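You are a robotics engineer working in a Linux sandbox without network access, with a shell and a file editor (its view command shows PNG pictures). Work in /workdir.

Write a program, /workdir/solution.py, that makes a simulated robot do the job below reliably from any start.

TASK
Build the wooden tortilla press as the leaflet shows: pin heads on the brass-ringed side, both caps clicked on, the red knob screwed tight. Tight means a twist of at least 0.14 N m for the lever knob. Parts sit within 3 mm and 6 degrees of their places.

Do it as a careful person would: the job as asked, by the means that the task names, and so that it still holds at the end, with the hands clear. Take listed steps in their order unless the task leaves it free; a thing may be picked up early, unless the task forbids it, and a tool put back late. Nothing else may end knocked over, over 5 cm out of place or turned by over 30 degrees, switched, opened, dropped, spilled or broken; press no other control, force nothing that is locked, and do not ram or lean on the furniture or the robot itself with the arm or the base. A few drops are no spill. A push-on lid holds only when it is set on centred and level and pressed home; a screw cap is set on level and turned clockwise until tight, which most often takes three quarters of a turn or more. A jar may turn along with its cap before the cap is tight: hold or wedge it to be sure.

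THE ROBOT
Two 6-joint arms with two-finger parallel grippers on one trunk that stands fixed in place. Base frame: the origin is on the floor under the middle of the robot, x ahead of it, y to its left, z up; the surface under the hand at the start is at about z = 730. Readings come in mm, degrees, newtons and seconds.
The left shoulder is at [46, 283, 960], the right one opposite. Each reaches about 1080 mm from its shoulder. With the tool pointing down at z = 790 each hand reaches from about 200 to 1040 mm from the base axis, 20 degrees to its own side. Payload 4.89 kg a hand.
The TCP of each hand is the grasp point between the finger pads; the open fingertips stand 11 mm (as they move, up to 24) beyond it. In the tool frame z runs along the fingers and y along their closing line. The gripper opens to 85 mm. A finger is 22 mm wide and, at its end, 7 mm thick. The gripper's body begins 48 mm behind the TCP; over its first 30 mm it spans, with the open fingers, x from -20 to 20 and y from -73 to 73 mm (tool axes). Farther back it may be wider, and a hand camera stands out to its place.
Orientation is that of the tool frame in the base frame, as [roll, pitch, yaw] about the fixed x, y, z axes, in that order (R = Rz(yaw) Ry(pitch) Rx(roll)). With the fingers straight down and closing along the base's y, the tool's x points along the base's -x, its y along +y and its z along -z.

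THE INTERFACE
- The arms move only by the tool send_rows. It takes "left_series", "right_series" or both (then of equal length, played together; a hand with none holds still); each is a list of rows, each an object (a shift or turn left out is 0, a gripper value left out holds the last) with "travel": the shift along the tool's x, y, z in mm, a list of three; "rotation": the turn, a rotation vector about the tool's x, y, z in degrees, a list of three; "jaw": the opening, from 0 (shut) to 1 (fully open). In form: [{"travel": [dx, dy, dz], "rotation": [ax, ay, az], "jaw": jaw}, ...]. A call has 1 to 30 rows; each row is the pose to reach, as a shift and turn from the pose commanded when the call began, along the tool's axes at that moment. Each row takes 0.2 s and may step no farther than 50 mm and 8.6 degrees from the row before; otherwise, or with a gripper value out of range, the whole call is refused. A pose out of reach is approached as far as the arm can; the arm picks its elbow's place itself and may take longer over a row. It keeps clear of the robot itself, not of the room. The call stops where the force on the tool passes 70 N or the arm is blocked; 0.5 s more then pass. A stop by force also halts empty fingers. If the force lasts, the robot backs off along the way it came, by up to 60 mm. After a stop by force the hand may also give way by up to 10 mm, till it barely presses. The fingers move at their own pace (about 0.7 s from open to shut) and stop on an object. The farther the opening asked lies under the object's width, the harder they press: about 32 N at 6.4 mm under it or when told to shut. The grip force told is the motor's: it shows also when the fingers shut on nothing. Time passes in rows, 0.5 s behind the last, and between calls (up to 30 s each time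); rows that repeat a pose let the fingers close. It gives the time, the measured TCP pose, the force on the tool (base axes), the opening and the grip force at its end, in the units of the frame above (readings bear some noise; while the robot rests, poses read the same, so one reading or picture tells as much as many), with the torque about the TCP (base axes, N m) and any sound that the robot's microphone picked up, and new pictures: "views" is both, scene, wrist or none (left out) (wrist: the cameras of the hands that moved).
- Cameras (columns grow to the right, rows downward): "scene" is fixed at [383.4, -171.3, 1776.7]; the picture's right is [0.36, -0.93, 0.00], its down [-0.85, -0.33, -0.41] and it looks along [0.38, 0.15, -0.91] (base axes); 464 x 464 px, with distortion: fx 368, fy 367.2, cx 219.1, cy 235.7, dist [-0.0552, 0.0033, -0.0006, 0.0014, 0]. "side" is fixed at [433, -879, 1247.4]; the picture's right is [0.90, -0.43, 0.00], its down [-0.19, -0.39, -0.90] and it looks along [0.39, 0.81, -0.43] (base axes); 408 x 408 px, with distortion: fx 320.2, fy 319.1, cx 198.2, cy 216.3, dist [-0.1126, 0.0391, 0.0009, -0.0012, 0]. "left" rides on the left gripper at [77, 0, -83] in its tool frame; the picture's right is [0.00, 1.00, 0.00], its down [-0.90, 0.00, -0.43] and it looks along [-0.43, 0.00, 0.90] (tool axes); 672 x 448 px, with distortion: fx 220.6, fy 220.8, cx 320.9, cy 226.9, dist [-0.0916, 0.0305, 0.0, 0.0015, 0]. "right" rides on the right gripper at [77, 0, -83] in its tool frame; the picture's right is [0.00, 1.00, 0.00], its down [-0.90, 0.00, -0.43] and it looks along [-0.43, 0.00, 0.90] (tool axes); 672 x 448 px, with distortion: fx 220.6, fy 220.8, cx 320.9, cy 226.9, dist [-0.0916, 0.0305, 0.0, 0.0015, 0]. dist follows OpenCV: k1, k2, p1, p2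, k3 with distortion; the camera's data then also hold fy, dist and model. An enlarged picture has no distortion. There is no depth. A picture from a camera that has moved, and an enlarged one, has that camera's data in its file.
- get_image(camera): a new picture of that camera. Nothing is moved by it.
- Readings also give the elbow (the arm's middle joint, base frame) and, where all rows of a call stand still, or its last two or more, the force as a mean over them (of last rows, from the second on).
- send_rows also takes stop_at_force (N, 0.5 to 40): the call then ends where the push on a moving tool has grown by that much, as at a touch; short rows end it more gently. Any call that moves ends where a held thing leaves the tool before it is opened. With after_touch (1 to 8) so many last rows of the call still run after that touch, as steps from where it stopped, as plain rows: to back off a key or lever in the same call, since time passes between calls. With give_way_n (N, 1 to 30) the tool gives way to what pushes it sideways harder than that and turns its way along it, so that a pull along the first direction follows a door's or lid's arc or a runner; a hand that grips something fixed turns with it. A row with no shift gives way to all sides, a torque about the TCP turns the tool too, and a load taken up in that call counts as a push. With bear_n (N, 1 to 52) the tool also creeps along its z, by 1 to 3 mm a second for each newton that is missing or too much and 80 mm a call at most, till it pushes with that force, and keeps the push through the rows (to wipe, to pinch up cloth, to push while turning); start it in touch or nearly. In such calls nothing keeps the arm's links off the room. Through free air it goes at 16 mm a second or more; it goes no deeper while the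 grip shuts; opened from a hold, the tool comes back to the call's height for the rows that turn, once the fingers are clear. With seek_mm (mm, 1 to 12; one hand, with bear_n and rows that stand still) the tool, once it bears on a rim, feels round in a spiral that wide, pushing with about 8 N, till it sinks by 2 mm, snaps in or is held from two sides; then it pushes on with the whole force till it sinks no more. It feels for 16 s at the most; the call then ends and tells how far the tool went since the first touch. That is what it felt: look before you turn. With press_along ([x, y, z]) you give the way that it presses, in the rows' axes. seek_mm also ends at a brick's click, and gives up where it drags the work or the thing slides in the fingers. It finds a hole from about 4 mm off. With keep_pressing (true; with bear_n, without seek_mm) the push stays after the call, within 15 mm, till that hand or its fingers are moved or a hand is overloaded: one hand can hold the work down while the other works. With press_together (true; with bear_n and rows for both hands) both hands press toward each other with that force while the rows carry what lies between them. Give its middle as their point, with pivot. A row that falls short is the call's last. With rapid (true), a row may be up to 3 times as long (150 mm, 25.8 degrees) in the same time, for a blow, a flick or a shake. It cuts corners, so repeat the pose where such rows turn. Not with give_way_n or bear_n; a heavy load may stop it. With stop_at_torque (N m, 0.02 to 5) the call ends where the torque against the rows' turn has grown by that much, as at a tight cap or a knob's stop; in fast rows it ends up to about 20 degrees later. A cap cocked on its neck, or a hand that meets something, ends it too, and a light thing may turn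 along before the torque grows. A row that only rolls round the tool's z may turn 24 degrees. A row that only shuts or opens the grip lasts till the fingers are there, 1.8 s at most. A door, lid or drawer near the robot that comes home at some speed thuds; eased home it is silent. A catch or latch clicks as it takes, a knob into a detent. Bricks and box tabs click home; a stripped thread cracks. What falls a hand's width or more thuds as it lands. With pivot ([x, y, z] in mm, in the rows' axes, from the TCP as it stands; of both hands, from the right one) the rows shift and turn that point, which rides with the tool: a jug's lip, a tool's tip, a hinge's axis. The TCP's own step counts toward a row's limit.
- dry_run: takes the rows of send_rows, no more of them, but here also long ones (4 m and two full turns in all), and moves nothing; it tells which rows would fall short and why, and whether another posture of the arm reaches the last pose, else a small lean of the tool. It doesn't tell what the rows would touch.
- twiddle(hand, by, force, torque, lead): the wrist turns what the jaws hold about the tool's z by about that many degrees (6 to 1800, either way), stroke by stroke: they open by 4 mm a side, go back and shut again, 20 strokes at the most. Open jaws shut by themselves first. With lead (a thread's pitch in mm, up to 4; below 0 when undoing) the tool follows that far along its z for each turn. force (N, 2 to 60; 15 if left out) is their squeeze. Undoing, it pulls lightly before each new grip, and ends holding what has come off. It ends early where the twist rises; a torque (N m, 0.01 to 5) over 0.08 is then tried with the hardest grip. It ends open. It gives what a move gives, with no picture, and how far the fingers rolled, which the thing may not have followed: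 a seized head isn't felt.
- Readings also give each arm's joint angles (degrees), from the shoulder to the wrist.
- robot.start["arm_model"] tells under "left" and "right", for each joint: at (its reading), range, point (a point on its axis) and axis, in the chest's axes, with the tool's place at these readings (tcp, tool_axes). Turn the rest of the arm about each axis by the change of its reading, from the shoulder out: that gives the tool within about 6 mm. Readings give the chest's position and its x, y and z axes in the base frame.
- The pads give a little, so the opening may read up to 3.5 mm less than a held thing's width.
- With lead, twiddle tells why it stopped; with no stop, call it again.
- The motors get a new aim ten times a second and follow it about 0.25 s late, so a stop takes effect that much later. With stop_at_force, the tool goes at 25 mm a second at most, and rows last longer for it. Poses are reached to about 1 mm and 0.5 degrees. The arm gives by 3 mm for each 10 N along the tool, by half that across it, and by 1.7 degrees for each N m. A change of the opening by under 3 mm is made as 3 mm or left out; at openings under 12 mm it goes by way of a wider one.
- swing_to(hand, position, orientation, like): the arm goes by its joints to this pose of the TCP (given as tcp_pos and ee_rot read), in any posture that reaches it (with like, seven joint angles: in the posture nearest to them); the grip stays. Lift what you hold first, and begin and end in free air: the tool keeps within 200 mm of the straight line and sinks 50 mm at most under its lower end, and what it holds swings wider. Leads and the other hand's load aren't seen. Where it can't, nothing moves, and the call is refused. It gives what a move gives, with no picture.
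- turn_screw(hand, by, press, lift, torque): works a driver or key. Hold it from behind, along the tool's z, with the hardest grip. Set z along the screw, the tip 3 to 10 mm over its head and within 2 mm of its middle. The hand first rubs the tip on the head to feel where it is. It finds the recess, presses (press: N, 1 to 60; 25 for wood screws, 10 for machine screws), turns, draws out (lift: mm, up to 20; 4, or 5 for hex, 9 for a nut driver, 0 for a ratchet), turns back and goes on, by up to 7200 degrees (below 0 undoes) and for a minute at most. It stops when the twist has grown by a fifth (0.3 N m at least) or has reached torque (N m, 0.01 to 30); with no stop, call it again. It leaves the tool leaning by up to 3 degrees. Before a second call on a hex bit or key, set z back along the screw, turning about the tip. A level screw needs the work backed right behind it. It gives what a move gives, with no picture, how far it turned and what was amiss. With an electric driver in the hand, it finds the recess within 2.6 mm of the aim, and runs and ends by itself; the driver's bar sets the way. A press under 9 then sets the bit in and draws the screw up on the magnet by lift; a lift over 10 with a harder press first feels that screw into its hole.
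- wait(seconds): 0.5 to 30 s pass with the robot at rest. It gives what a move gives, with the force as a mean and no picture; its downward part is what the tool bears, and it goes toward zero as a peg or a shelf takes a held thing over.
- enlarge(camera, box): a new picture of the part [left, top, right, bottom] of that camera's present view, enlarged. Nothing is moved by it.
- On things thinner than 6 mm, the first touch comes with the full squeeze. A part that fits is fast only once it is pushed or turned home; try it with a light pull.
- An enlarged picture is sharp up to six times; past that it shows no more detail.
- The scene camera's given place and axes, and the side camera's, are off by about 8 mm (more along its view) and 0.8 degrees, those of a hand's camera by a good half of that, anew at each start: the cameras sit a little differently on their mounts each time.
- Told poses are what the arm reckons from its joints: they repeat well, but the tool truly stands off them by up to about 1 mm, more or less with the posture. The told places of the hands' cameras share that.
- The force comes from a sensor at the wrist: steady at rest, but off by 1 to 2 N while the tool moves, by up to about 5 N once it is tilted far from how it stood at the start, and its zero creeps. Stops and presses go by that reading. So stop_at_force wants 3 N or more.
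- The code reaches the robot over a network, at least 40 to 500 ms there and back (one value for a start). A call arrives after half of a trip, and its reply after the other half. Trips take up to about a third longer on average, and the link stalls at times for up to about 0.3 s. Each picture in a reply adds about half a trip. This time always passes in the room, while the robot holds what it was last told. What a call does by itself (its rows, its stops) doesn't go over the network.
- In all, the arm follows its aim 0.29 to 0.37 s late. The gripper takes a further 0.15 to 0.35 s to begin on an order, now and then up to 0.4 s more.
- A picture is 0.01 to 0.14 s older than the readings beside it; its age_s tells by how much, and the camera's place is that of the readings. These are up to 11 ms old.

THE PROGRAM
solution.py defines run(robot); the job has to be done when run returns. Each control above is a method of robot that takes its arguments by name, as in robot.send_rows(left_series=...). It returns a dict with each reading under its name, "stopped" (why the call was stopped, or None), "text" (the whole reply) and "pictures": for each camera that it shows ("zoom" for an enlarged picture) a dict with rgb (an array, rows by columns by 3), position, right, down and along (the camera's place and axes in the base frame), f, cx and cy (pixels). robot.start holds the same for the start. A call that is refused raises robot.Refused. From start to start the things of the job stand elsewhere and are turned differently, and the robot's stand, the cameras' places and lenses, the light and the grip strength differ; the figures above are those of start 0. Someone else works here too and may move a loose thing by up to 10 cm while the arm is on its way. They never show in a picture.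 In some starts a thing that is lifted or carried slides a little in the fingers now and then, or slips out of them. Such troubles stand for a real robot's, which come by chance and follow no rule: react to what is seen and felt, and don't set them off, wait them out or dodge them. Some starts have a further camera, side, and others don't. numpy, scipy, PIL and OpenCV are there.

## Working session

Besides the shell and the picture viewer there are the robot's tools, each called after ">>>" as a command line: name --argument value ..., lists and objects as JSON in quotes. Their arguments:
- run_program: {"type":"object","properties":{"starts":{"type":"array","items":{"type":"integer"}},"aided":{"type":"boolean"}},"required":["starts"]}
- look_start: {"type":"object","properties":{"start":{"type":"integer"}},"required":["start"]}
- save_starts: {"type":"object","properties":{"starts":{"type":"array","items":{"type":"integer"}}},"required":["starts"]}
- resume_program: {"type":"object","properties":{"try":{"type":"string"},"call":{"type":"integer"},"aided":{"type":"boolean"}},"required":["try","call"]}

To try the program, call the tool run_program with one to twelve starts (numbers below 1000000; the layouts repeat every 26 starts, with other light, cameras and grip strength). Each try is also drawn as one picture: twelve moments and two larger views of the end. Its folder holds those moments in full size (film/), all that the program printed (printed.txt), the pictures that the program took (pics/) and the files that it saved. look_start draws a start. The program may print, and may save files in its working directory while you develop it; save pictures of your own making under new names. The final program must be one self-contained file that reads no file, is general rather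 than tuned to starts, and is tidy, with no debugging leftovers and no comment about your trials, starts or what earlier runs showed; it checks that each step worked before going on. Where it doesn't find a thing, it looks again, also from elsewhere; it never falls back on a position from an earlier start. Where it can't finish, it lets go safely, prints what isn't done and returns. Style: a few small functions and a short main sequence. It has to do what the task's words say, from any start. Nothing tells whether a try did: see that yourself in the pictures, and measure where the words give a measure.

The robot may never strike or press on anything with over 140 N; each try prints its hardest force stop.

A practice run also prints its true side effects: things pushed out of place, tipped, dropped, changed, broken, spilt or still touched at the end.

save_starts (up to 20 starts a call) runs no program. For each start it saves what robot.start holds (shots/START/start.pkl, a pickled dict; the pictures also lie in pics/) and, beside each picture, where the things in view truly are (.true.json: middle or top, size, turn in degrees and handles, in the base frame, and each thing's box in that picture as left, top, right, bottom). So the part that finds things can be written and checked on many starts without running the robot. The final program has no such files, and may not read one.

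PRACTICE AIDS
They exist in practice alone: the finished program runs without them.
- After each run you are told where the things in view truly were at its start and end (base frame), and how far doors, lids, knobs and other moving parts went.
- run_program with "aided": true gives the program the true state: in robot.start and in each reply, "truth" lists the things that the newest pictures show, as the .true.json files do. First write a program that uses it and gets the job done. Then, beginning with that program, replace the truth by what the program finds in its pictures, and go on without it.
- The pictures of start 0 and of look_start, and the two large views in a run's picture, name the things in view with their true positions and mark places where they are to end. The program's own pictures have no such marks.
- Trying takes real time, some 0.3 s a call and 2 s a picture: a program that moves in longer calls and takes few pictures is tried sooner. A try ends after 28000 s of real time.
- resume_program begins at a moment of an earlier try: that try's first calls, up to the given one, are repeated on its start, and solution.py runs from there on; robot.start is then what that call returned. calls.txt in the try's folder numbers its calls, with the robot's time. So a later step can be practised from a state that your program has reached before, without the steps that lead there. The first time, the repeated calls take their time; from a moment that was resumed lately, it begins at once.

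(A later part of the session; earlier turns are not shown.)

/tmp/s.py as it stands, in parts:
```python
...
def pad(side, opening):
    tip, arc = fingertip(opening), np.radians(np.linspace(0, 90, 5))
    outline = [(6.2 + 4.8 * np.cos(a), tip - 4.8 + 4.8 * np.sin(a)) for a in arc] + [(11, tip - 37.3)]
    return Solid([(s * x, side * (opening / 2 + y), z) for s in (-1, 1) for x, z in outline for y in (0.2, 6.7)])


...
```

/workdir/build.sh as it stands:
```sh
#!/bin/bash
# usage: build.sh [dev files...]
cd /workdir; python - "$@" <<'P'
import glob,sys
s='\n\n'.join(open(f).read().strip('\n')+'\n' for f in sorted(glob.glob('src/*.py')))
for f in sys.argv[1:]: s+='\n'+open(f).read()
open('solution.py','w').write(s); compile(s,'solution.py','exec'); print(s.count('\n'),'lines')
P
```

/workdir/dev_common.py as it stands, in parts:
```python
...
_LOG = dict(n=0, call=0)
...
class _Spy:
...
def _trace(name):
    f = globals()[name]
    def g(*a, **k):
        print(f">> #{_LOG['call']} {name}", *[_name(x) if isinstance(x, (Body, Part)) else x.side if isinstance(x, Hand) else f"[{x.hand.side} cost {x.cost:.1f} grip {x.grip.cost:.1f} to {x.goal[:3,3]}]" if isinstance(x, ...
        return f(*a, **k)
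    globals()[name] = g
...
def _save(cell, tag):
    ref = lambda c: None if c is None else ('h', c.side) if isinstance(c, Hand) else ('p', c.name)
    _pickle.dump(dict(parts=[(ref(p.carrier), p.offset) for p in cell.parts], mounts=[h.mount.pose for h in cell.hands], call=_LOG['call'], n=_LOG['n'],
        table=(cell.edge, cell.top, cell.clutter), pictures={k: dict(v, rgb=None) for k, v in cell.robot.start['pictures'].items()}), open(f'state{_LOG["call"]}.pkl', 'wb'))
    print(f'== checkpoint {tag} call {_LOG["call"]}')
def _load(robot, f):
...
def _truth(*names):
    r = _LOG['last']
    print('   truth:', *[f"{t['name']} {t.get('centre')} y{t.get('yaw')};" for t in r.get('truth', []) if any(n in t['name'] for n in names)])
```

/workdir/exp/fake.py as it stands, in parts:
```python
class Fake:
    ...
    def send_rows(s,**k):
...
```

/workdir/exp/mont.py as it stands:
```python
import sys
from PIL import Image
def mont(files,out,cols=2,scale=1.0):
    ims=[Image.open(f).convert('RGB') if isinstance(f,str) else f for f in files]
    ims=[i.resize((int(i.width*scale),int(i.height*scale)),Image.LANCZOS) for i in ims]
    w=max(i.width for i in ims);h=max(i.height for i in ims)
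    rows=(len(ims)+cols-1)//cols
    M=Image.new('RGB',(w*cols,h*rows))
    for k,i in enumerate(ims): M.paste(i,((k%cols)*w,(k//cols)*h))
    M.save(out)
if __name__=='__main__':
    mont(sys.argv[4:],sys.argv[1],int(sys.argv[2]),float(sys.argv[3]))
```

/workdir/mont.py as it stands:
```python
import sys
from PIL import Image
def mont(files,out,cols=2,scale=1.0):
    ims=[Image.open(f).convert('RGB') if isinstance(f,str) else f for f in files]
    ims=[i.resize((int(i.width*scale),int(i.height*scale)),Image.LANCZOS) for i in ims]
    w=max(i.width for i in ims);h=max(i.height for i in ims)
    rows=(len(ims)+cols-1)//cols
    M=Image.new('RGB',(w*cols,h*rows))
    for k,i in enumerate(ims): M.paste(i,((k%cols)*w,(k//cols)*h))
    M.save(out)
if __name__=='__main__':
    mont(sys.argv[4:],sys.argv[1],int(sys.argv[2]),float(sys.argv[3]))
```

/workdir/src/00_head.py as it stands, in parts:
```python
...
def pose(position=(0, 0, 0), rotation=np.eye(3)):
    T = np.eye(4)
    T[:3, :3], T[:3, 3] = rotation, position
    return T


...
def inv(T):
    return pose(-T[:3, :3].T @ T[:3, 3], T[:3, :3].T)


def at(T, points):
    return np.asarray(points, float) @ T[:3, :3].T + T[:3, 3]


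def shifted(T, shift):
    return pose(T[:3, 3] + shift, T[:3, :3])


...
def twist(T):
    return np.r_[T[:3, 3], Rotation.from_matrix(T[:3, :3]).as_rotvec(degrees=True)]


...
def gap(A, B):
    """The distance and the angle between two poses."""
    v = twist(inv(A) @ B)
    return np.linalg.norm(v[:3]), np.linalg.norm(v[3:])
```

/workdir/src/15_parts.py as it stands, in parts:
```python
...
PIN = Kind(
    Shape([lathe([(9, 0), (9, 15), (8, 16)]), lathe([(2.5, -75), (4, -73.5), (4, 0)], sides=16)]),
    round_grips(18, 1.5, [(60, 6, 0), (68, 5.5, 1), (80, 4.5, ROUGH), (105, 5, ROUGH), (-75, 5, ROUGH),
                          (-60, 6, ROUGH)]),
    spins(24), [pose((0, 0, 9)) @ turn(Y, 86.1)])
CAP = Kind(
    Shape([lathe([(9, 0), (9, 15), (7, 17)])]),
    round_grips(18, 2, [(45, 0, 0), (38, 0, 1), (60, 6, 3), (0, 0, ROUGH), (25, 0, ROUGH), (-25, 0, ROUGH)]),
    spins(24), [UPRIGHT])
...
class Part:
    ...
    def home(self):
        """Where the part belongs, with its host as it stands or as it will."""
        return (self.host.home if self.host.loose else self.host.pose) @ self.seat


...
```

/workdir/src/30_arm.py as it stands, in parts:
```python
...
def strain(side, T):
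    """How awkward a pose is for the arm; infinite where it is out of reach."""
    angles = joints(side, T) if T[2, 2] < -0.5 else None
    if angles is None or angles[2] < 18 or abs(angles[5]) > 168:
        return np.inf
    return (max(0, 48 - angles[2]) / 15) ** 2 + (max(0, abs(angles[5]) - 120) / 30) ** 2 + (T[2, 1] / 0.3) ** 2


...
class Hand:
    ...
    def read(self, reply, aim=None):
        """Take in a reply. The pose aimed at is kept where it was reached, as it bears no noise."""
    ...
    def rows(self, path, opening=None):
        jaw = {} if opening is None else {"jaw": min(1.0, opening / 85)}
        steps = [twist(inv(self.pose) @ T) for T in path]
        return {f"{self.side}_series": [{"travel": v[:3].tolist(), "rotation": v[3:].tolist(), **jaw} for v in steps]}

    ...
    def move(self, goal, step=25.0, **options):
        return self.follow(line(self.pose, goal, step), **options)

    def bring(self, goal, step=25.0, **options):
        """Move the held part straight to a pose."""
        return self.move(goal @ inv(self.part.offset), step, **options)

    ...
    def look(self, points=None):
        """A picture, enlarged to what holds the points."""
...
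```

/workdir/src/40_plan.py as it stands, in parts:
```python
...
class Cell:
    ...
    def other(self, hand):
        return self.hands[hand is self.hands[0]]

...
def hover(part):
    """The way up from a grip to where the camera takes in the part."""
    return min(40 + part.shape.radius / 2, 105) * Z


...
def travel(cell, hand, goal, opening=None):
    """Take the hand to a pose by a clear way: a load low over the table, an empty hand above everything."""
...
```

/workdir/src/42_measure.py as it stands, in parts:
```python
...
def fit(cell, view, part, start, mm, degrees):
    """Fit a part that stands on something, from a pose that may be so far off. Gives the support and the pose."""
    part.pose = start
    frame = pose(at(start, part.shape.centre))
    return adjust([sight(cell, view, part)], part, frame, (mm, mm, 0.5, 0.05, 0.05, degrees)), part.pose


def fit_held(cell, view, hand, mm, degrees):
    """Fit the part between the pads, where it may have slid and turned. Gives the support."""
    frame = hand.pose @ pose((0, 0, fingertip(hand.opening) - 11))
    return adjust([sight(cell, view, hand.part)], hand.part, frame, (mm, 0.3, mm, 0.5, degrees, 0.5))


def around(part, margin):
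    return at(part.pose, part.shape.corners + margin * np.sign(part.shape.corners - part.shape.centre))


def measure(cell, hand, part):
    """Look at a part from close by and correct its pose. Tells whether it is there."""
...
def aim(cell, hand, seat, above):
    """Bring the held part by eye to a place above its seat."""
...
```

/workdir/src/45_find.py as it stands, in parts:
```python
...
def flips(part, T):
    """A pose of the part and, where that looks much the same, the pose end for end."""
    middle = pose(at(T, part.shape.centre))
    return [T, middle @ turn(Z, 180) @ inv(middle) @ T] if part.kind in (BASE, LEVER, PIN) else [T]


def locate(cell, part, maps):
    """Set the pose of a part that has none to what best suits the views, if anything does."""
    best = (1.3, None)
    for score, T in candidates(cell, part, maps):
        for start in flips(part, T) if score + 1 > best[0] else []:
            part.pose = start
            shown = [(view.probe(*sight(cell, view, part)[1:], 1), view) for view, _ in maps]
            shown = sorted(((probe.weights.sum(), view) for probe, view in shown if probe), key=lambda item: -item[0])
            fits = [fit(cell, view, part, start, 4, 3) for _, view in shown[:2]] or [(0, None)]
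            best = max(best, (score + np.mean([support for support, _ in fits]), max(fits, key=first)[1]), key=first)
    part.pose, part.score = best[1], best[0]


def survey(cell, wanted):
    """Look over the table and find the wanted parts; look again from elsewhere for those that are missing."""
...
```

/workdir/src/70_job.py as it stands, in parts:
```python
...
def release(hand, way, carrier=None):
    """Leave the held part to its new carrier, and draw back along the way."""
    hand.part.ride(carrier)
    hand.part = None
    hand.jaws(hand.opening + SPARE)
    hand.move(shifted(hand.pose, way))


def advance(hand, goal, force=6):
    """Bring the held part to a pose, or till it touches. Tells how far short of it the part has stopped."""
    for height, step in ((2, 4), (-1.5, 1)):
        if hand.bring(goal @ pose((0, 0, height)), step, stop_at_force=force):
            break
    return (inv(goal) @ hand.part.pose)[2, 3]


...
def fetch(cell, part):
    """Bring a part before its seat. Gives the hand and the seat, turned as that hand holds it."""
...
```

```bash
cd /workdir && python - <<'E'
s=open('src/45_find.py').read()
s=s.replace("for start in flips(part, T) if score + 1 > best[0] else []:","for start in flips(part, T)[:1 if part.kind is PIN else 2] if score + 1 > best[0] else []:")
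s=s.replace("part.pose, part.score = best[1], best[0]","part.pose = best[1]")
open('src/45_find.py','w').write(s)
E
cat > exp/m1.py <<'E'
for _n in ('take','shift','fetch','aim','release'): _trace(_n)
def run(robot):
    robot=_Spy(robot); cell=_load(robot,'/workdir/runs/009_start0/state45.pkl')
    base,lid,pin,cap,block,lever,pin2,cap2,knob=cell.parts
    def resurvey():
        _LOG['on']=False; survey(cell,[p for p in cell.parts if p.loose]); _LOG['on']=True
    def get(part):
        for _ in range(3):
            try: return fetch(cell,part)
            except Trouble as e:
                print('TROUBLE',e); resurvey()
    resurvey()
    _save(cell,'surveyed')
    hand,seat=get(pin)
    _save(cell,'pin held')
    aim(cell,hand,seat,(0,0,pin.run))
    aim(cell,hand,seat,(0,0,pin.run-4))
    _save(cell,'pin aimed')
    goal=base.pose@seat
    for d in (70,60,50,40,30,20,10,3,0):
        if hand.bring(goal@pose((0,0,d)),2.5,stop_at_force=5): break
    hand.look(at(goal,list(product((-45,45),(-45,45),(-45,15)))))
    release(hand,40*goal[:3,2],base)
    measure(cell,hand,base); _truth('lid','base','pin')
    _save(cell,'pin')
    hand,seat=get(cap)
    _save(cell,'cap held')
    aim(cell,hand,seat,(0,0,cap.run))
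    aim(cell,hand,seat,(0,0,cap.run-5))
    _save(cell,'cap aimed')
    goal=base.pose@seat
    for d in (12,10,8,6,4,2,0,-2):
        if hand.bring(goal@pose((0,0,d)),1,stop_at_force=20): break
    hand.look(at(goal,list(product((-45,45),(-45,45),(-45,15)))))
    release(hand,40*goal[:3,2],base)
    measure(cell,hand,base); _truth('lid','base','pin')
E
./build.sh dev_common.py exp/m1.py; ls runs/009_start0; sed -n 44,47p runs/009_start0/calls.txt | cut -c1-150
```

```text
1167 lines
calls.txt
film
film.png
o001.png
o002.png
o003.png
o004.png
o005.png
o006.png
o007.png
o008.png
o009.png
o010.png
pics
printed.txt
solution.py
state45.pkl
44 94.5 s send_rows
45 94.6 s enlarge
46 101.5 s send_rows
47 104.3 s send_rows
```

>>> resume_program --try "009_start0" --call 45 --aided true

```text
start 0: the program crashed; ended at 150 s after 31 calls; force stops 0; side effects: tp pin0 is still touched; picture: runs/010_start0/film.png
truly, at the start (base frame, mm): press base middle [831.0, -42.0, 790.0], turned -94.0 degrees; press lid middle [900.0, 192.0, 759.0], turned 139.0 degrees; pressure block middle [863.0, -262.0, 737.0], turned 148.0 degrees; press lever middle [873.0, -376.0, 749.0], turned -82.0 degrees; hinge pin middle [662.0, 221.0, 737.0], turned 7.0 degrees; hinge pin middle [709.0, 185.0, 737.0], turned 14.0 degrees; lever knob middle [789.0, -217.0, 745.0], turned -44.0 degrees; pin cap middle [743.0, 105.0, 738.0], turned 86.0 degrees; pin cap middle [713.0, -165.0, 738.0], turned 142.0 degrees
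truly, at the end (base frame, mm): press base middle [831.0, -42.0, 790.0], turned -94.0 degrees; press lid middle [850.0, -43.0, 787.0], turned -94.0 degrees; pressure block middle [863.0, -262.0, 737.0], turned 148.0 degrees; press lever middle [873.0, -376.0, 749.0], turned -82.0 degrees; hinge pin middle [943.0, 36.0, 792.0], turned 0.0 degrees; hinge pin middle [709.0, 185.0, 737.0], turned 14.0 degrees; lever knob middle [789.0, -217.0, 745.0], turned -44.0 degrees; pin cap middle [743.0, 105.0, 738.0], turned 86.0 degrees; pin cap middle [713.0, -165.0, 738.0], turned 142.0 degrees; rubber seal middle [1000.0, 360.0, 734.0], turned 0.0 degrees; check valve leaflet middle [1255.0, 71.0, 863.0], turned 180.0 degrees; valve bonnet middle [1200.0, 290.0, 827.0], turned 180.0 degrees; domino box middle [400.0, -730.0, 775.0], turned 4.0 degrees; tortilla press leaflet middle [1152.0, -303.0, 863.0], turned -98.0 degrees
== checkpoint surveyed call 55
>> #55 fetch  lid pin
>> #55 take  [left cost 4.7 grip 0.0 to [938.42 -17.32 793.68]] lid pin
   fit o008 f751 lid pin sup 0.94 [ 0.29 -4.1   0.55  2.6   0.   -0.18]
   fit o008 f751 lid pin sup 0.47 [ 0.04  1.21 -1.03  2.77 -0.   -0.19]
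 #59 send_rows {'stop_at_force': 8} l p[667.7 271.1 758. ] F[ 0.7 -0.5  0. ] w34.0 
== checkpoint pin held call 62
>> #62 aim  left  
   fit o009 f696 lid pin sup 0.86 [-0.16 -0.19 -2.68 -0.18  3.25 -0.03]
   fit o009 f696 base sup 0.85 [-0.32 -0.6  -0.37 -0.01  0.    0.05]
   fit o010 f674 lid pin sup 0.84 [ 0.37  0.   -1.23  0.35  2.73 -0.05]
   fit o010 f674 base sup 0.79 [-2.65 -0.44  0.68  0.02 -0.   -0.36]
   fit o011 f639 lid pin sup 0.77 [ 0.04 -0.08 -0.02  0.29  0.56 -0.07]
   fit o011 f639 base sup 0.81 [-0.11 -0.22 -0.32 -0.01  0.   -0.22]
>> #68 aim  left  
   fit o012 f630 lid pin sup 0.77 [-0.12 -0.03  0.11  0.2   0.32 -0.04]
   fit o012 f630 base sup 0.82 [ 2.62  0.81 -0.04 -0.   -0.01  0.64]
   fit o013 f630 lid pin sup 0.81 [-0.5  -0.05  1.65 -0.38 -4.22  0.03]
   fit o013 f630 base sup 0.78 [ 0.18  0.06  0.03  0.   -0.01  0.08]
   fit o014 f679 lid pin sup 0.89 [ 0.1  -0.09 -0.39 -0.13 -2.16 -0.02]
   fit o014 f679 base sup 0.84 [-2.78 -0.68  0.19  0.01 -0.   -0.79]
   fit o015 f712 lid pin sup 0.88 [ 0.06  0.15 -0.24  0.01  2.25  0.03]
   fit o015 f712 base sup 0.82 [-0.64 -0.15 -0.11 -0.   -0.   -0.38]
Traceback (most recent call last):
  File "solution.py", line 1148, in run
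    aim(cell,hand,seat,(0,0,pin.run-4))
    ~~~^^^^^^^^^^^^^^^^^^^^^^^^^^^^^^^^
  File "solution.py", line 1105, in g
    return f(*a, **k)
  File "solution.py", line 856, in aim
    raise Trouble(f"the {part.name} could not be lined up")
<run_path>.Trouble: the lid pin could not be lined up
```

```bash
cd /workdir && python mont.py v/a.png 2 1 runs/010_start0/o0{08,09,10,12}.png
```

```text
(no output)
```

View /workdir/v/a.png

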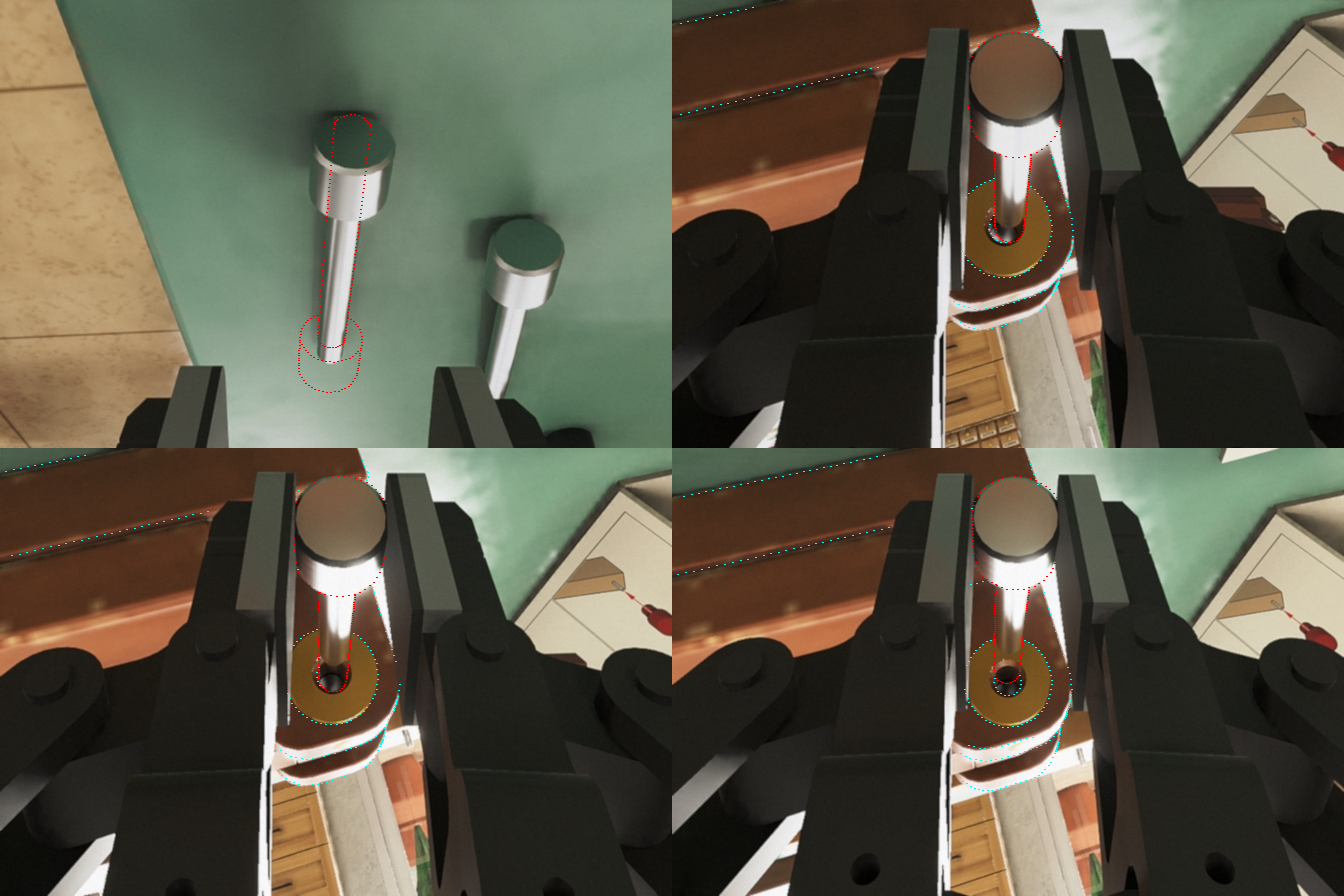

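```bash
cd /workdir && cat > exp/m1.py <<'E'
for _n in ('take','shift','fetch','aim','release'): _trace(_n)
def run(robot):
    robot=_Spy(robot); cell=_load(robot,'/workdir/runs/010_start0/state62.pkl')
    base,lid,pin,cap,block,lever,pin2,cap2,knob=cell.parts
    def resurvey():
        _LOG['on']=False; survey(cell,[p for p in cell.parts if p.loose]); _LOG['on']=True
    def get(part):
        for _ in range(3):
            try: return fetch(cell,part)
            except Trouble as e:
                print('TROUBLE',e); resurvey()
    hand=pin.carrier
    seat=min((pin.seat@s for s in PIN.spins),key=lambda S:gap(base.pose@S,pin.pose)[1])
    o=pin.offset; B=base.pose
    for d in (125,105,90):
        hand.bring(base.pose@seat@pose((0,0,d)))
        v=hand.look(around(pin,6)); fit_held(cell,v,hand,3,3); pin.offset=o
        v=hand.look(at(base.pose@seat,list(product((-22,22),(-22,22),(0,))))); fit(cell,v,base,B,1,.3); B2=base.pose; base.pose=B
    base.pose=B2
    hand.bring(base.pose@seat@pose((0,0,80)))
    _save(cell,'pin aimed')
    goal=base.pose@seat
    for d in (70,60,50,40,30,20,10,3,0):
        if hand.bring(goal@pose((0,0,d)),2.5,stop_at_force=5): break
    hand.look(at(goal,list(product((-45,45),(-45,45),(-45,15)))))
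    release(hand,40*goal[:3,2],base)
    measure(cell,hand,base); _truth('lid','base','pin')
    _save(cell,'pin')
    hand,seat=get(cap)
    _save(cell,'cap held')
    o=cap.offset; B=base.pose
    for d in (40,25,18):
        hand.bring(base.pose@seat@pose((0,0,d)))
        v=hand.look(np.vstack([around(cap,6),at(base.pose@seat,list(product((-22,22),(-22,22),(0,))))])); fit_held(cell,v,hand,3,3); cap.offset=o
        fit(cell,v,base,B,1,.3); B2=base.pose; base.pose=B
    base.pose=B2
    _save(cell,'cap aimed')
    goal=base.pose@seat
    for d in (12,10,8,6,4,2,0,-2):
        if hand.bring(goal@pose((0,0,d)),1,stop_at_force=20): break
    hand.look(at(goal,list(product((-45,45),(-45,45),(-45,15)))))
    release(hand,40*goal[:3,2],base)
    measure(cell,hand,base); _truth('lid','base','pin')
E
./build.sh dev_common.py exp/m1.py; head -3 runs/010_start0/calls.txt; wc -l runs/010_start0/calls.txt
```

```text
1174 lines
1 2.5 s send_rows
2 4.6 s send_rows
3 4.7 s enlarge
76 runs/010_start0/calls.txt
```

>>> resume_program --try "010_start0" --call 62 --aided true

```text
start 0: the program ran to its end; ended at 217 s after 52 calls; force stops 0; side effects: none; picture: runs/011_start0/film.png
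truly, at the start (base frame, mm): press base middle [831.0, -42.0, 790.0], turned -94.0 degrees; press lid middle [900.0, 192.0, 759.0], turned 139.0 degrees; pressure block middle [863.0, -262.0, 737.0], turned 148.0 degrees; press lever middle [873.0, -376.0, 749.0], turned -82.0 degrees; hinge pin middle [662.0, 221.0, 737.0], turned 7.0 degrees; hinge pin middle [709.0, 185.0, 737.0], turned 14.0 degrees; lever knob middle [789.0, -217.0, 745.0], turned -44.0 degrees; pin cap middle [743.0, 105.0, 738.0], turned 86.0 degrees; pin cap middle [713.0, -165.0, 738.0], turned 142.0 degrees
truly, at the end (base frame, mm): press base middle [832.0, -41.0, 790.0], turned -94.0 degrees; press lid middle [851.0, -42.0, 787.0], turned -94.0 degrees; pressure block middle [863.0, -262.0, 737.0], turned 148.0 degrees; press lever middle [873.0, -376.0, 749.0], turned -82.0 degrees; hinge pin middle [937.0, -44.0, 792.0], turned -4.0 degrees; hinge pin middle [709.0, 185.0, 737.0], turned 14.0 degrees; lever knob middle [789.0, -217.0, 745.0], turned -44.0 degrees; pin cap middle [934.0, -88.0, 792.0], turned -4.0 degrees; pin cap middle [713.0, -165.0, 738.0], turned 142.0 degrees; tortilla press leaflet middle [1152.0, -303.0, 863.0], turned -98.0 degrees; check valve leaflet middle [1255.0, 71.0, 863.0], turned 180.0 degrees
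.7  13.3 810.1] F[ 1.1  0.5 -0.9] w17.2 
 #80 send_rows {'stop_at_force': 5} l p[935.1   6.3 810.6] F[ 0.7  0.8 -1.1] w17.2 
 #81 send_rows {'stop_at_force': 5} l p[935.7   5.4 810.6] F[ 0.2  5.2 -1.3] w17.2 
>> #82 release left  base
   fit o015 f295 base sup 0.79 [-1.27  0.03 -0.12  0.01 -0.    0.26]
   fit o015 f295 base sup 0.58 [1.71 0.39 0.15 0.   0.   0.22]
   truth: press base [831.0, -42.0, 790.0] y-94.0; press lid [850.0, -43.0, 787.0] y-94.0; hinge pin [936.0, -47.0, 792.0] y-4.0; hinge pin [709.0, 185.0, 737.0] y14.0; pin cap [743.0, 105.0, 738.0] y86.0; pin cap [713.0, -165.0, 738.0] y142.0;
== checkpoint pin call 85
>> #85 fetch  lid cap
>> #85 take  [right cost 3.7 grip 0.0 to [933.61 -80.64 793.18]] lid cap
   fit o016 f1282 lid cap sup 1.00 [-0.47 -0.25 -0.03 -0.   -0.    0.3 ]
 #92 send_rows {'stop_at_force': 8} r p[733.7 109.6 755.2] F[-1.1  0.6 -1.5] w34.5 
== checkpoint cap held call 96
   fit o017 f1282 lid cap sup 0.85 [ 0.17 -0.19 -2.72 -0.26  2.34 -0.01]
   fit o017 f1282 base sup 0.91 [ 0.26  0.84  0.46  0.01 -0.   -0.01]
   fit o018 f1282 lid cap sup 0.84 [ 0.15 -0.2  -2.63 -0.26  2.34 -0.01]
   fit o018 f1282 base sup 0.96 [ 0.15  0.85 -0.09 -0.    0.    0.01]
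   fit o019 f1295 lid cap sup 0.84 [ 0.18 -0.13 -2.37 -0.07  1.98  0.  ]
   fit o019 f1295 base sup 0.93 [-1.11  0.98  0.17  0.   -0.    0.22]
== checkpoint cap aimed call 102
 #103 send_rows {'stop_at_force': 20} r p[ 931.8 -116.6  803.1] F[2.3 0.8 0.1] w17.7 
 #104 send_rows {'stop_at_force': 20} r p[ 931.9 -114.3  802.3] F[ 2.3  0.2 -0.5] w17.7 
 #105 send_rows {'stop_at_force': 20} r p[ 932.2 -112.3  802.5] F[ 2.6  0.6 -0.1] w17.7 
 #106 send_rows {'stop_at_force': 20} r p[ 932.4 -109.9  802.1] F[ 2.7  0.8 -0.2] w17.7 
 #107 send_rows {'stop_at_force': 20} r p[ 931.9 -109.   802.5] F[3.2 0.4 0. ] w17.7 
 #108 send_rows {'stop_at_force': 20} r p[ 932.5 -106.9  802.3] F[ 2.5  0.7 -0.1] w17.7 
 #109 send_rows {'stop_at_force': 20} r p[ 932.6 -105.7  802.6] F[ 1.9 -1.7  0.7] w17.7 
 #110 send_rows {'stop_at_force': 20} r p[ 933.  -104.9  802.8] F[ 2.2 -4.7  0.8] w17.7 
>> #111 release right  base
   fit o020 f301 base sup 0.98 [ 0.44  0.22 -0.36  0.02  0.    0.15]
   fit o020 f301 base sup 0.58 [ 0.44  2.26 -0.75 -0.03 -0.01 -0.16]
   truth: press base [832.0, -41.0, 790.0] y-94.0; press lid [851.0, -42.0, 787.0] y-94.0; hinge pin [937.0, -44.0, 792.0] y-4.0; hinge pin [709.0, 185.0, 737.0] y14.0; pin cap [934.0, -88.0, 792.0] y-4.0; pin cap [713.0, -165.0, 738.0] y142.0;
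```

```bash
cd /workdir && head -22 runs/011_start0/printed.txt | cut -c1-150; ls runs/011_start0/pics/*.png | tail -8; python mont.py v/a.png 2 1 runs/011_start0/o0{09,12,19,20}.png
```

```text
   fit o009 f988 lid pin sup 0.80 [ 0.15 -0.2  -3.62  0.03  4.48 -0.09]
   fit o010 f1262 base sup 0.83 [ 0.19 -0.57 -0.67 -0.01  0.01  0.04]
   fit o011 f988 lid pin sup 0.80 [ 0.09 -0.23 -3.64  0.24  5.23 -0.15]
   fit o012 f1249 base sup 0.82 [ 0.32 -0.21 -0.5  -0.    0.01 -0.16]
   fit o013 f988 lid pin sup 0.85 [-0.21 -0.25 -2.6   0.07  2.91 -0.1 ]
   fit o014 f1254 base sup 0.81 [ 1.1  -0.39 -0.41 -0.    0.01  0.03]
== checkpoint pin aimed call 72
 #73 send_rows {'stop_at_force': 5} l p[940.1  73.3 809.8] F[ 1.5  0.6 -1.2] w17.2 
 #74 send_rows {'stop_at_force': 5} l p[939.5  63.2 810.1] F[ 0.9  0.1 -0.4] w17.2 
 #75 send_rows {'stop_at_force': 5} l p[939.   53.2 810.1] F[ 1.3  0.2 -1.4] w17.2 
 #76 send_rows {'stop_at_force': 5} l p[937.7  43.3 810.4] F[ 0.7  0.5 -1.4] w17.2 
 #77 send_rows {'stop_at_force': 5} l p[937.6  33.1 810.1] F[ 0.9  0.9 -0.9] w17.2 
 #78 send_rows {'stop_at_force': 5} l p[936.4  23.  810.7] F[ 0.8  0.9 -0.7] w17.2 
 #79 send_rows {'stop_at_force': 5} l p[935.7  13.3 810.1] F[ 1.1  0.5 -0.9] w17.2 
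 #80 send_rows {'stop_at_force': 5} l p[935.1   6.3 810.6] F[ 0.7  0.8 -1.1] w17.2 
 #81 send_rows {'stop_at_force': 5} l p[935.7   5.4 810.6] F[ 0.2  5.2 -1.3] w17.2 
>> #82 release left  base
   fit o015 f295 base sup 0.79 [-1.27  0.03 -0.12  0.01 -0.    0.26]
   fit o015 f295 base sup 0.58 [1.71 0.39 0.15 0.   0.   0.22]
   truth: press base [831.0, -42.0, 790.0] y-94.0; press lid [850.0, -43.0, 787.0] y-94.0; hinge pin [936.0, -47.0, 792.0] y-4.0; hinge pin [709.0, 18
== checkpoint pin call 85
>> #85 fetch  lid cap
runs/011_start0/pics/106_zoom.png
runs/011_start0/pics/109_zoom.png
runs/011_start0/pics/116_zoom.png
runs/011_start0/pics/125_zoom.png
runs/011_start0/pics/127_zoom.png
runs/011_start0/pics/130_zoom.png
runs/011_start0/pics/140_zoom.png
runs/011_start0/pics/143_zoom.png
```

View /workdir/v/a.png

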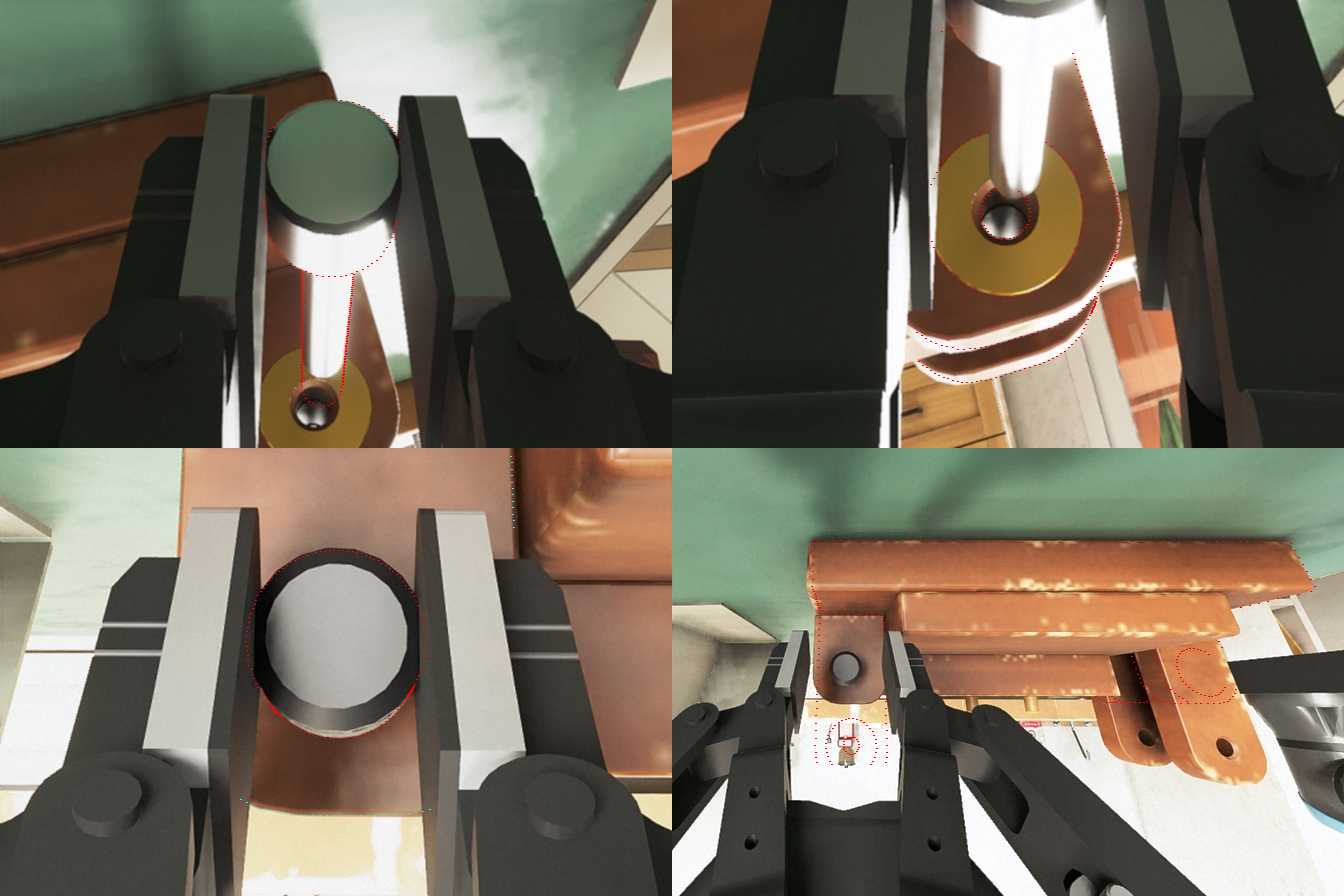

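```bash
cd /workdir && cat > exp/m1.py <<'E'
for _n in ('take','shift','fetch','aim','release'): _trace(_n)
def run(robot):
    robot=_Spy(robot); cell=_load(robot,'/workdir/runs/011_start0/state102.pkl')
    base,lid,pin,cap,block,lever,pin2,cap2,knob=cell.parts
    def resurvey():
        _LOG['on']=False; survey(cell,[p for p in cell.parts if p.loose]); _LOG['on']=True
    def get(part):
        for _ in range(3):
            try: return fetch(cell,part)
            except Trouble as e:
                print('TROUBLE',e); resurvey()
    def clickon(hand,seat,pin):
        back=cell.other(hand)
        head=min((pin.home@s for s in PIN.spins),key=lambda S:strain(back.side,S@PIN.grips[0].pose))
        R=pose(rotation=(head@PIN.grips[0].pose)[:3,:3]); c=at(R,pad(1,0).corners); out=head[:3,2]
        tip=c[(c@out).argmin()]; tip-=R[:3,1]*(tip@R[:3,1])
        T=shifted(R,at(head,(0,0,16))-tip)
        travel(cell,back,shifted(T,15*out),0)
        back.move(shifted(T,-1.5*out),1.5,stop_at_force=4); print('back short',(back.pose[:3,3]-T[:3,3])@out)
        goal=base.pose@seat
        print('cap short',advance(hand,goal,5))
        for k in range(9):
            r=robot.send_rows(**hand.rows([shifted(hand.pose,out*1.)]*2),**back.rows([shifted(back.pose,-out*1.)]*2),stop_at_force=40)
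            hand.read(r,shifted(hand.pose,out*1.)); back.read(r,shifted(back.pose,-out*1.))
            if abs(hand.force@out)>34 or 'click' in r['text']: break
        print(r['text']); print(r.keys())
        hand.look(at(goal,list(product((-45,45),(-45,45),(-45,15)))))
        r=robot.send_rows(**hand.rows([shifted(hand.pose,-out*k*.7)]),**back.rows([shifted(back.pose,out*k*.7)])); hand.read(r); back.read(r)
        back.move(shifted(back.pose,20*out))
        release(hand,40*goal[:3,2],base)
        measure(cell,hand,base); _truth('lid','base','pin')
    hand=cap.carrier
    seat=min((cap.seat@s for s in CAP.spins),key=lambda S:gap(base.pose@S,cap.pose)[1])
    clickon(hand,seat,pin)
    _save(cell,'cap')
    hand,seat=get(block)
    aim(cell,hand,seat,(0,0,block.run))
    _save(cell,'block aimed')
    print(advance(hand,lid.pose@seat))
    release(hand,hover(block),lid)
    measure(cell,hand,block); print(twist(inv(lid.pose@seat)@block.pose)); _truth('lid','base','block')
    _save(cell,'block')
    hand,seat=get(lever)
    aim(cell,hand,seat,(0,0,lever.run))
    _save(cell,'lever aimed')
    print(advance(hand,base.pose@seat))
    release(hand,hover(lever),base)
    measure(cell,hand,lever); print(twist(inv(base.pose@seat)@lever.pose)); _truth('lever','base','block')
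    _save(cell,'lever')
E
./build.sh dev_common.py exp/m1.py
```

```text
1180 lines
```

>>> resume_program --try "011_start0" --call 102 --aided true

```text
start 0: the program ran to its end; ended at 297 s after 55 calls; force stops 0; side effects: none; picture: runs/012_start0/film.png
truly, at the start (base frame, mm): press base middle [831.0, -42.0, 790.0], turned -94.0 degrees; press lid middle [900.0, 192.0, 759.0], turned 139.0 degrees; pressure block middle [863.0, -262.0, 737.0], turned 148.0 degrees; press lever middle [873.0, -376.0, 749.0], turned -82.0 degrees; hinge pin middle [662.0, 221.0, 737.0], turned 7.0 degrees; hinge pin middle [709.0, 185.0, 737.0], turned 14.0 degrees; lever knob middle [789.0, -217.0, 745.0], turned -44.0 degrees; pin cap middle [743.0, 105.0, 738.0], turned 86.0 degrees; pin cap middle [713.0, -165.0, 738.0], turned 142.0 degrees
truly, at the end (base frame, mm): press base middle [832.0, -40.0, 790.0], turned -93.0 degrees; press lid middle [851.0, -40.0, 787.0], turned -93.0 degrees; pressure block middle [832.0, -38.0, 813.0], turned 87.0 degrees; press lever middle [847.0, -40.0, 841.0], turned -93.0 degrees; hinge pin middle [937.0, -42.0, 792.0], turned -3.0 degrees; hinge pin middle [709.0, 185.0, 737.0], turned 14.0 degrees; lever knob middle [789.0, -217.0, 745.0], turned -44.0 degrees; pin cap middle [935.0, -85.0, 792.0], turned -3.0 degrees; pin cap middle [713.0, -165.0, 738.0], turned 142.0 degrees; tortilla press leaflet middle [1152.0, -303.0, 863.0], turned -98.0 degrees
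00 [ 2.45  0.5   0.47 -0.   -0.   -0.17]
 #128 send_rows {'stop_at_force': 8} r p[ 860.8 -265.5  757.2] F[1.6 0.5 0.1] w46.5 
>> #131 aim  right  
   fit o022 f576 block sup 0.99 [ 0.03 -0.62  0.15 -0.24  0.05 -0.01]
   fit o022 f576 lid sup 0.93 [-0.22  2.27 -0.33  0.03  0.01  0.12]
   fit o023 f576 block sup 1.00 [-0.01 -0.02 -0.01 -0.    0.08  0.02]
   fit o023 f576 lid sup 0.91 [-0.14 -0.13  0.01  0.02  0.01 -0.02]
== checkpoint block aimed call 135
 #136 send_rows {'stop_at_force': 6} r p[829.4 -38.  842.5] F[-1.3  0.7  0.6] w29.9 stopped in row 6 (right hand): the force on the tool changed by as much as was asked; the commanded pose now lies on the row's line, as far along as the tool got
9.187012343226115
>> #136 release right  lid
   fit o024 f679 block sup 0.45 [-0.84  2.89 -1.75  0.   -0.01 -0.34]
[ 0.76  1.82  9.19  0.16 -0.08 -0.29]
   truth: press base [832.0, -40.0, 790.0] y-93.0; press lid [851.0, -40.0, 787.0] y-93.0; pressure block [832.0, -38.0, 813.0] y87.0;
== checkpoint block call 139
>> #139 fetch  lever
>> #139 take  [right cost 1.5 grip 0.8 to [833.15 -39.23 820.21]] lever
   fit o025 f294 lever sup 1.00 [-0.04  0.14  0.36 -0.    0.   -0.1 ]
   fit o025 f294 lever sup 0.97 [-0.02 -3.73  0.39  0.    0.   -0.1 ]
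 #143 send_rows {'stop_at_force': 8} r p[ 870.7 -376.8  758.3] F[0.  0.6 0.1] w46.0 
>> #146 aim  right  
   fit o026 f294 lever sup 0.99 [-0.26 -0.04 -2.17 -0.09 -0.06  0.03]
   fit o026 f294 base sup 0.98 [ 0.63  0.42 -0.07 -0.   -0.   -0.13]
   fit o027 f293 lever sup 0.99 [ 0.3   0.02  1.7  -0.07  0.09  0.04]
   fit o027 f293 base sup 0.97 [-0.06  0.09 -0.11  0.   -0.    0.  ]
   fit o028 f294 lever sup 0.92 [ 0.05  0.04  0.17  0.12  0.02 -0.04]
   fit o028 f294 base sup 1.00 [ 0.25 -0.18 -0.09 -0.   -0.   -0.01]
== checkpoint lever aimed call 152
 #153 send_rows {'stop_at_force': 6} r p[844.8 -40.1 851.4] F[0.  0.2 1.7] w29.9 
 #154 send_rows {'stop_at_force': 6} r p[844.8 -40.  851.3] F[0.5 0.7 0.7] w29.9 stopped in row 4 (right hand): the force on the tool changed by as much as was asked; the commanded pose now lies on the row's line, as far along as the tool got
2.8492218428427805
>> #154 release right  base
   fit o029 f294 lever sup 0.75 [ 0.85 -0.34  0.14 -0.   -0.   -0.03]
[ 0.41 -1.4   2.99  0.26 -0.04  0.23]
   truth: press base [832.0, -40.0, 790.0] y-93.0; pressure block [832.0, -38.0, 813.0] y87.0; press lever [847.0, -40.0, 841.0] y-93.0; lever knob [789.0, -217.0, 745.0] y-44.0;
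== checkpoint lever call 157
```

```bash
cd /workdir && cat runs/012_start0/printed.txt | cut -c1-260 | head -60
```

```text
 #105 send_rows {'stop_at_force': 4} l p[938.4  19.7 807.7] F[ 0.8  1.  -1.1] w0.0 
back short -1.4999999999999458
 #106 send_rows {'stop_at_force': 5} r p[ 933.3 -107.2  802.8] F[ 2.3 -1.8 -0.2] w17.7 
 #107 send_rows {'stop_at_force': 5} r p[ 933.5 -105.6  803.2] F[ 1.6 -5.3  0.3] w17.7 
cap short 1.0212931591425587
 #108 send_rows {'stop_at_force': 40} r p[ 933.5 -105.6  803.2] F[ 1.6 -6.2  0.3] w17.7 l p[938.1  21.6 807.8] F[ 2.   7.1 -0.5] w0.0 
 #109 send_rows {'stop_at_force': 40} r p[ 933.7 -105.6  803.3] F[-1.1 -9.8  0.8] w17.7 l p[938.6  21.4 808.1] F[1.4 9.1 0.4] w0.0 
 #110 send_rows {'stop_at_force': 40} r p[ 933.7 -105.6  803.3] F[ -0.9 -11.4   0.8] w17.7 l p[939.2  21.1 808.3] F[ 0.9 10.9 -0.3] w0.0 
 #111 send_rows {'stop_at_force': 40} r p[ 933.6 -105.5  803.4] F[ -0.2 -13.1   0.5] w17.7 l p[939.4  21.  808.5] F[ 0.9 13.3 -0.4] w0.0 
 #112 send_rows {'stop_at_force': 40} r p[ 933.7 -105.4  803.5] F[ -2.6 -16.3   0.9] w17.7 l p[939.4  20.9 808.5] F[ 0.3 15.7 -0.7] w0.0 
 #113 send_rows {'stop_at_force': 40} r p[ 933.7 -105.4  803.5] F[ -2.  -17.9   0.7] w17.7 l p[939.4  20.9 808.4] F[ 0.9 16.5  0. ] w0.0 
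 #114 send_rows {'stop_at_force': 40} r p[ 934.1 -104.6  803.6] F[ -3.9 -19.    1.2] w17.7 l p[939.3  20.7 808.7] F[ 3.2 19.1 -0.3] w0.0 heard: snap
 #115 send_rows {'stop_at_force': 40} r p[ 934.1 -104.6  803.6] F[ -3.8 -19.3   1. ] w17.7 l p[939.6  20.6 808.4] F[ 1.7 21.1  0.1] w0.0 
 #116 send_rows {'stop_at_force': 40} r p[ 934.2 -104.5  803.6] F[ -4.3 -22.9   0.7] w17.7 l p[939.6  20.6 808.6] F[ 2.4 23.6 -0.2] w0.0 
time_s: 227.7
left_tcp_pos: [939.6, 20.6, 808.6]
left_ee_rot: [162.9, 27.8, 78.5]
left_force: [2.4, 23.6, -0.2]
left_torque: [0.3, 0.09, -0.03]
left_grip_width: 0.0
left_gripper_force: 21.9
left_joint angles: [9.8, 70.1, 0.0, 38.2, 126.7, 62.9, -83.0]
left_elbow: [452.8, 344.9, 1105.2]
right_tcp_pos: [934.2, -104.5, 803.6]
right_ee_rot: [179.4, 44.1, -94.0]
right_force: [-4.3, -22.9, 0.7]
right_torque: [-0.35, 0.3, 0.28]
right_grip_width: 17.7
right_gripper_force: 31.7
right_joint angles: [0.9, 70.0, 0.0, 40.2, 114.1, 46.0, -83.8]
right_elbow: [458.9, -407.1, 1106.0]
left joints allow a turn about the tool's z of: [90.0, -250.0]
right joints allow a turn about the tool's z of: [250.0, -90.0]
chest position: [-0.0, 0.1, 960.0]
chest axes: [[1.0, 0.0, 0.0001], [0.0, 1.0, 0.0], [-0.0001, 0.0, 1.0]]
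dict_keys(['stopped', 'text', 'time_s', 'left_tcp_pos', 'left_ee_rot', 'left_force', 'left_torque', 'left_grip_width', 'left_gripper_force', 'left_joint angles', 'left_elbow', 'right_tcp_pos', 'right_ee_rot', 'right_force', 'right_torque', 'right_grip_width', 
>> #119 release right  base
   fit o020 f301 base sup 0.98 [-1.45  1.03 -0.18  0.02  0.    0.92]
   fit o020 f301 base sup 0.60 [-0.1  -3.66  0.65  0.01  0.01  0.86]
   truth: press base [832.0, -40.0, 790.0] y-93.0; press lid [851.0, -40.0, 787.0] y-93.0; hinge pin [937.0, -42.0, 792.0] y-3.0; hinge pin [709.0, 185.0, 737.0] y14.0; pin cap [935.0, -85.0, 792.0] y-3.0; pin cap [713.0, -165.0, 738.0] y142.0;
== checkpoint cap call 122
>> #122 fetch  block
>> #122 take  [right cost 1.2 grip 0.8 to [832.58 -39.22 806.57]] block
   fit o021 f672 block sup 1.00 [ 2.45  0.5   0.47 -0.   -0.   -0.17]
 #128 send_rows {'stop_at_force': 8} r p[ 860.8 -265.5  757.2] F[1.6 0.5 0.1] w46.5 
>> #131 aim  right  
   fit o022 f576 block sup 0.99 [ 0.03 -0.62  0.15 -0.24  0.05 -0.01]
   fit o022 f576 lid sup 0.93 [-0.22  2.27 -0.33  0.03  0.01  0.12]
   fit o023 f576 block sup 1.00 [-0.01 -0.02 -0.01 -0.    0.08  0.02]
   fit o023 f576 lid sup 0.91 [-0.14 -0.13  0.01  0.02  0.01 -0.02]
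== checkpoint block aimed call 135
 #136 send_rows {'stop_at_force': 6} r p[829.4 -38.  842.5] F[-1.3  0.7  0.6] w29.9 stopped in row 6 (right hand): the force on the tool changed by as much as was asked; the commanded pose now lies on the row's line, as far along as the tool got
9.187012343226115
>> #136 release right  lid
   fit o024 f679 block sup 0.45 [-0.84  2.89 -1.75  0.   -0.01 -0.34]
[ 0.76  1.82  9.19  0.16 -0.08 -0.29]
   truth: press base [832.0, -40.0, 790.0] y-93.0; press lid [851.0, -40.0, 787.0] y-93.0; pressure block [832.0, -38.0, 813.0] y87.0;
== checkpoint block call 139
>> #139 fetch  lever
>> #139 take  [right cost 1.5 grip 0.8 to [833.15 -39.23 820.21]] lever
```

```bash
cd /workdir && python mont.py v/a.png 2 1 runs/012_start0/o0{23,24,28,29}.png; ls runs/012_start0/film
```

```text
00_136s.png
01_144s.png
02_160s.png
03_171s.png
04_180s.png
05_191s.png
06_215s.png
07_227s.png
08_240s.png
09_254s.png
10_285s.png
11_297s.png
```

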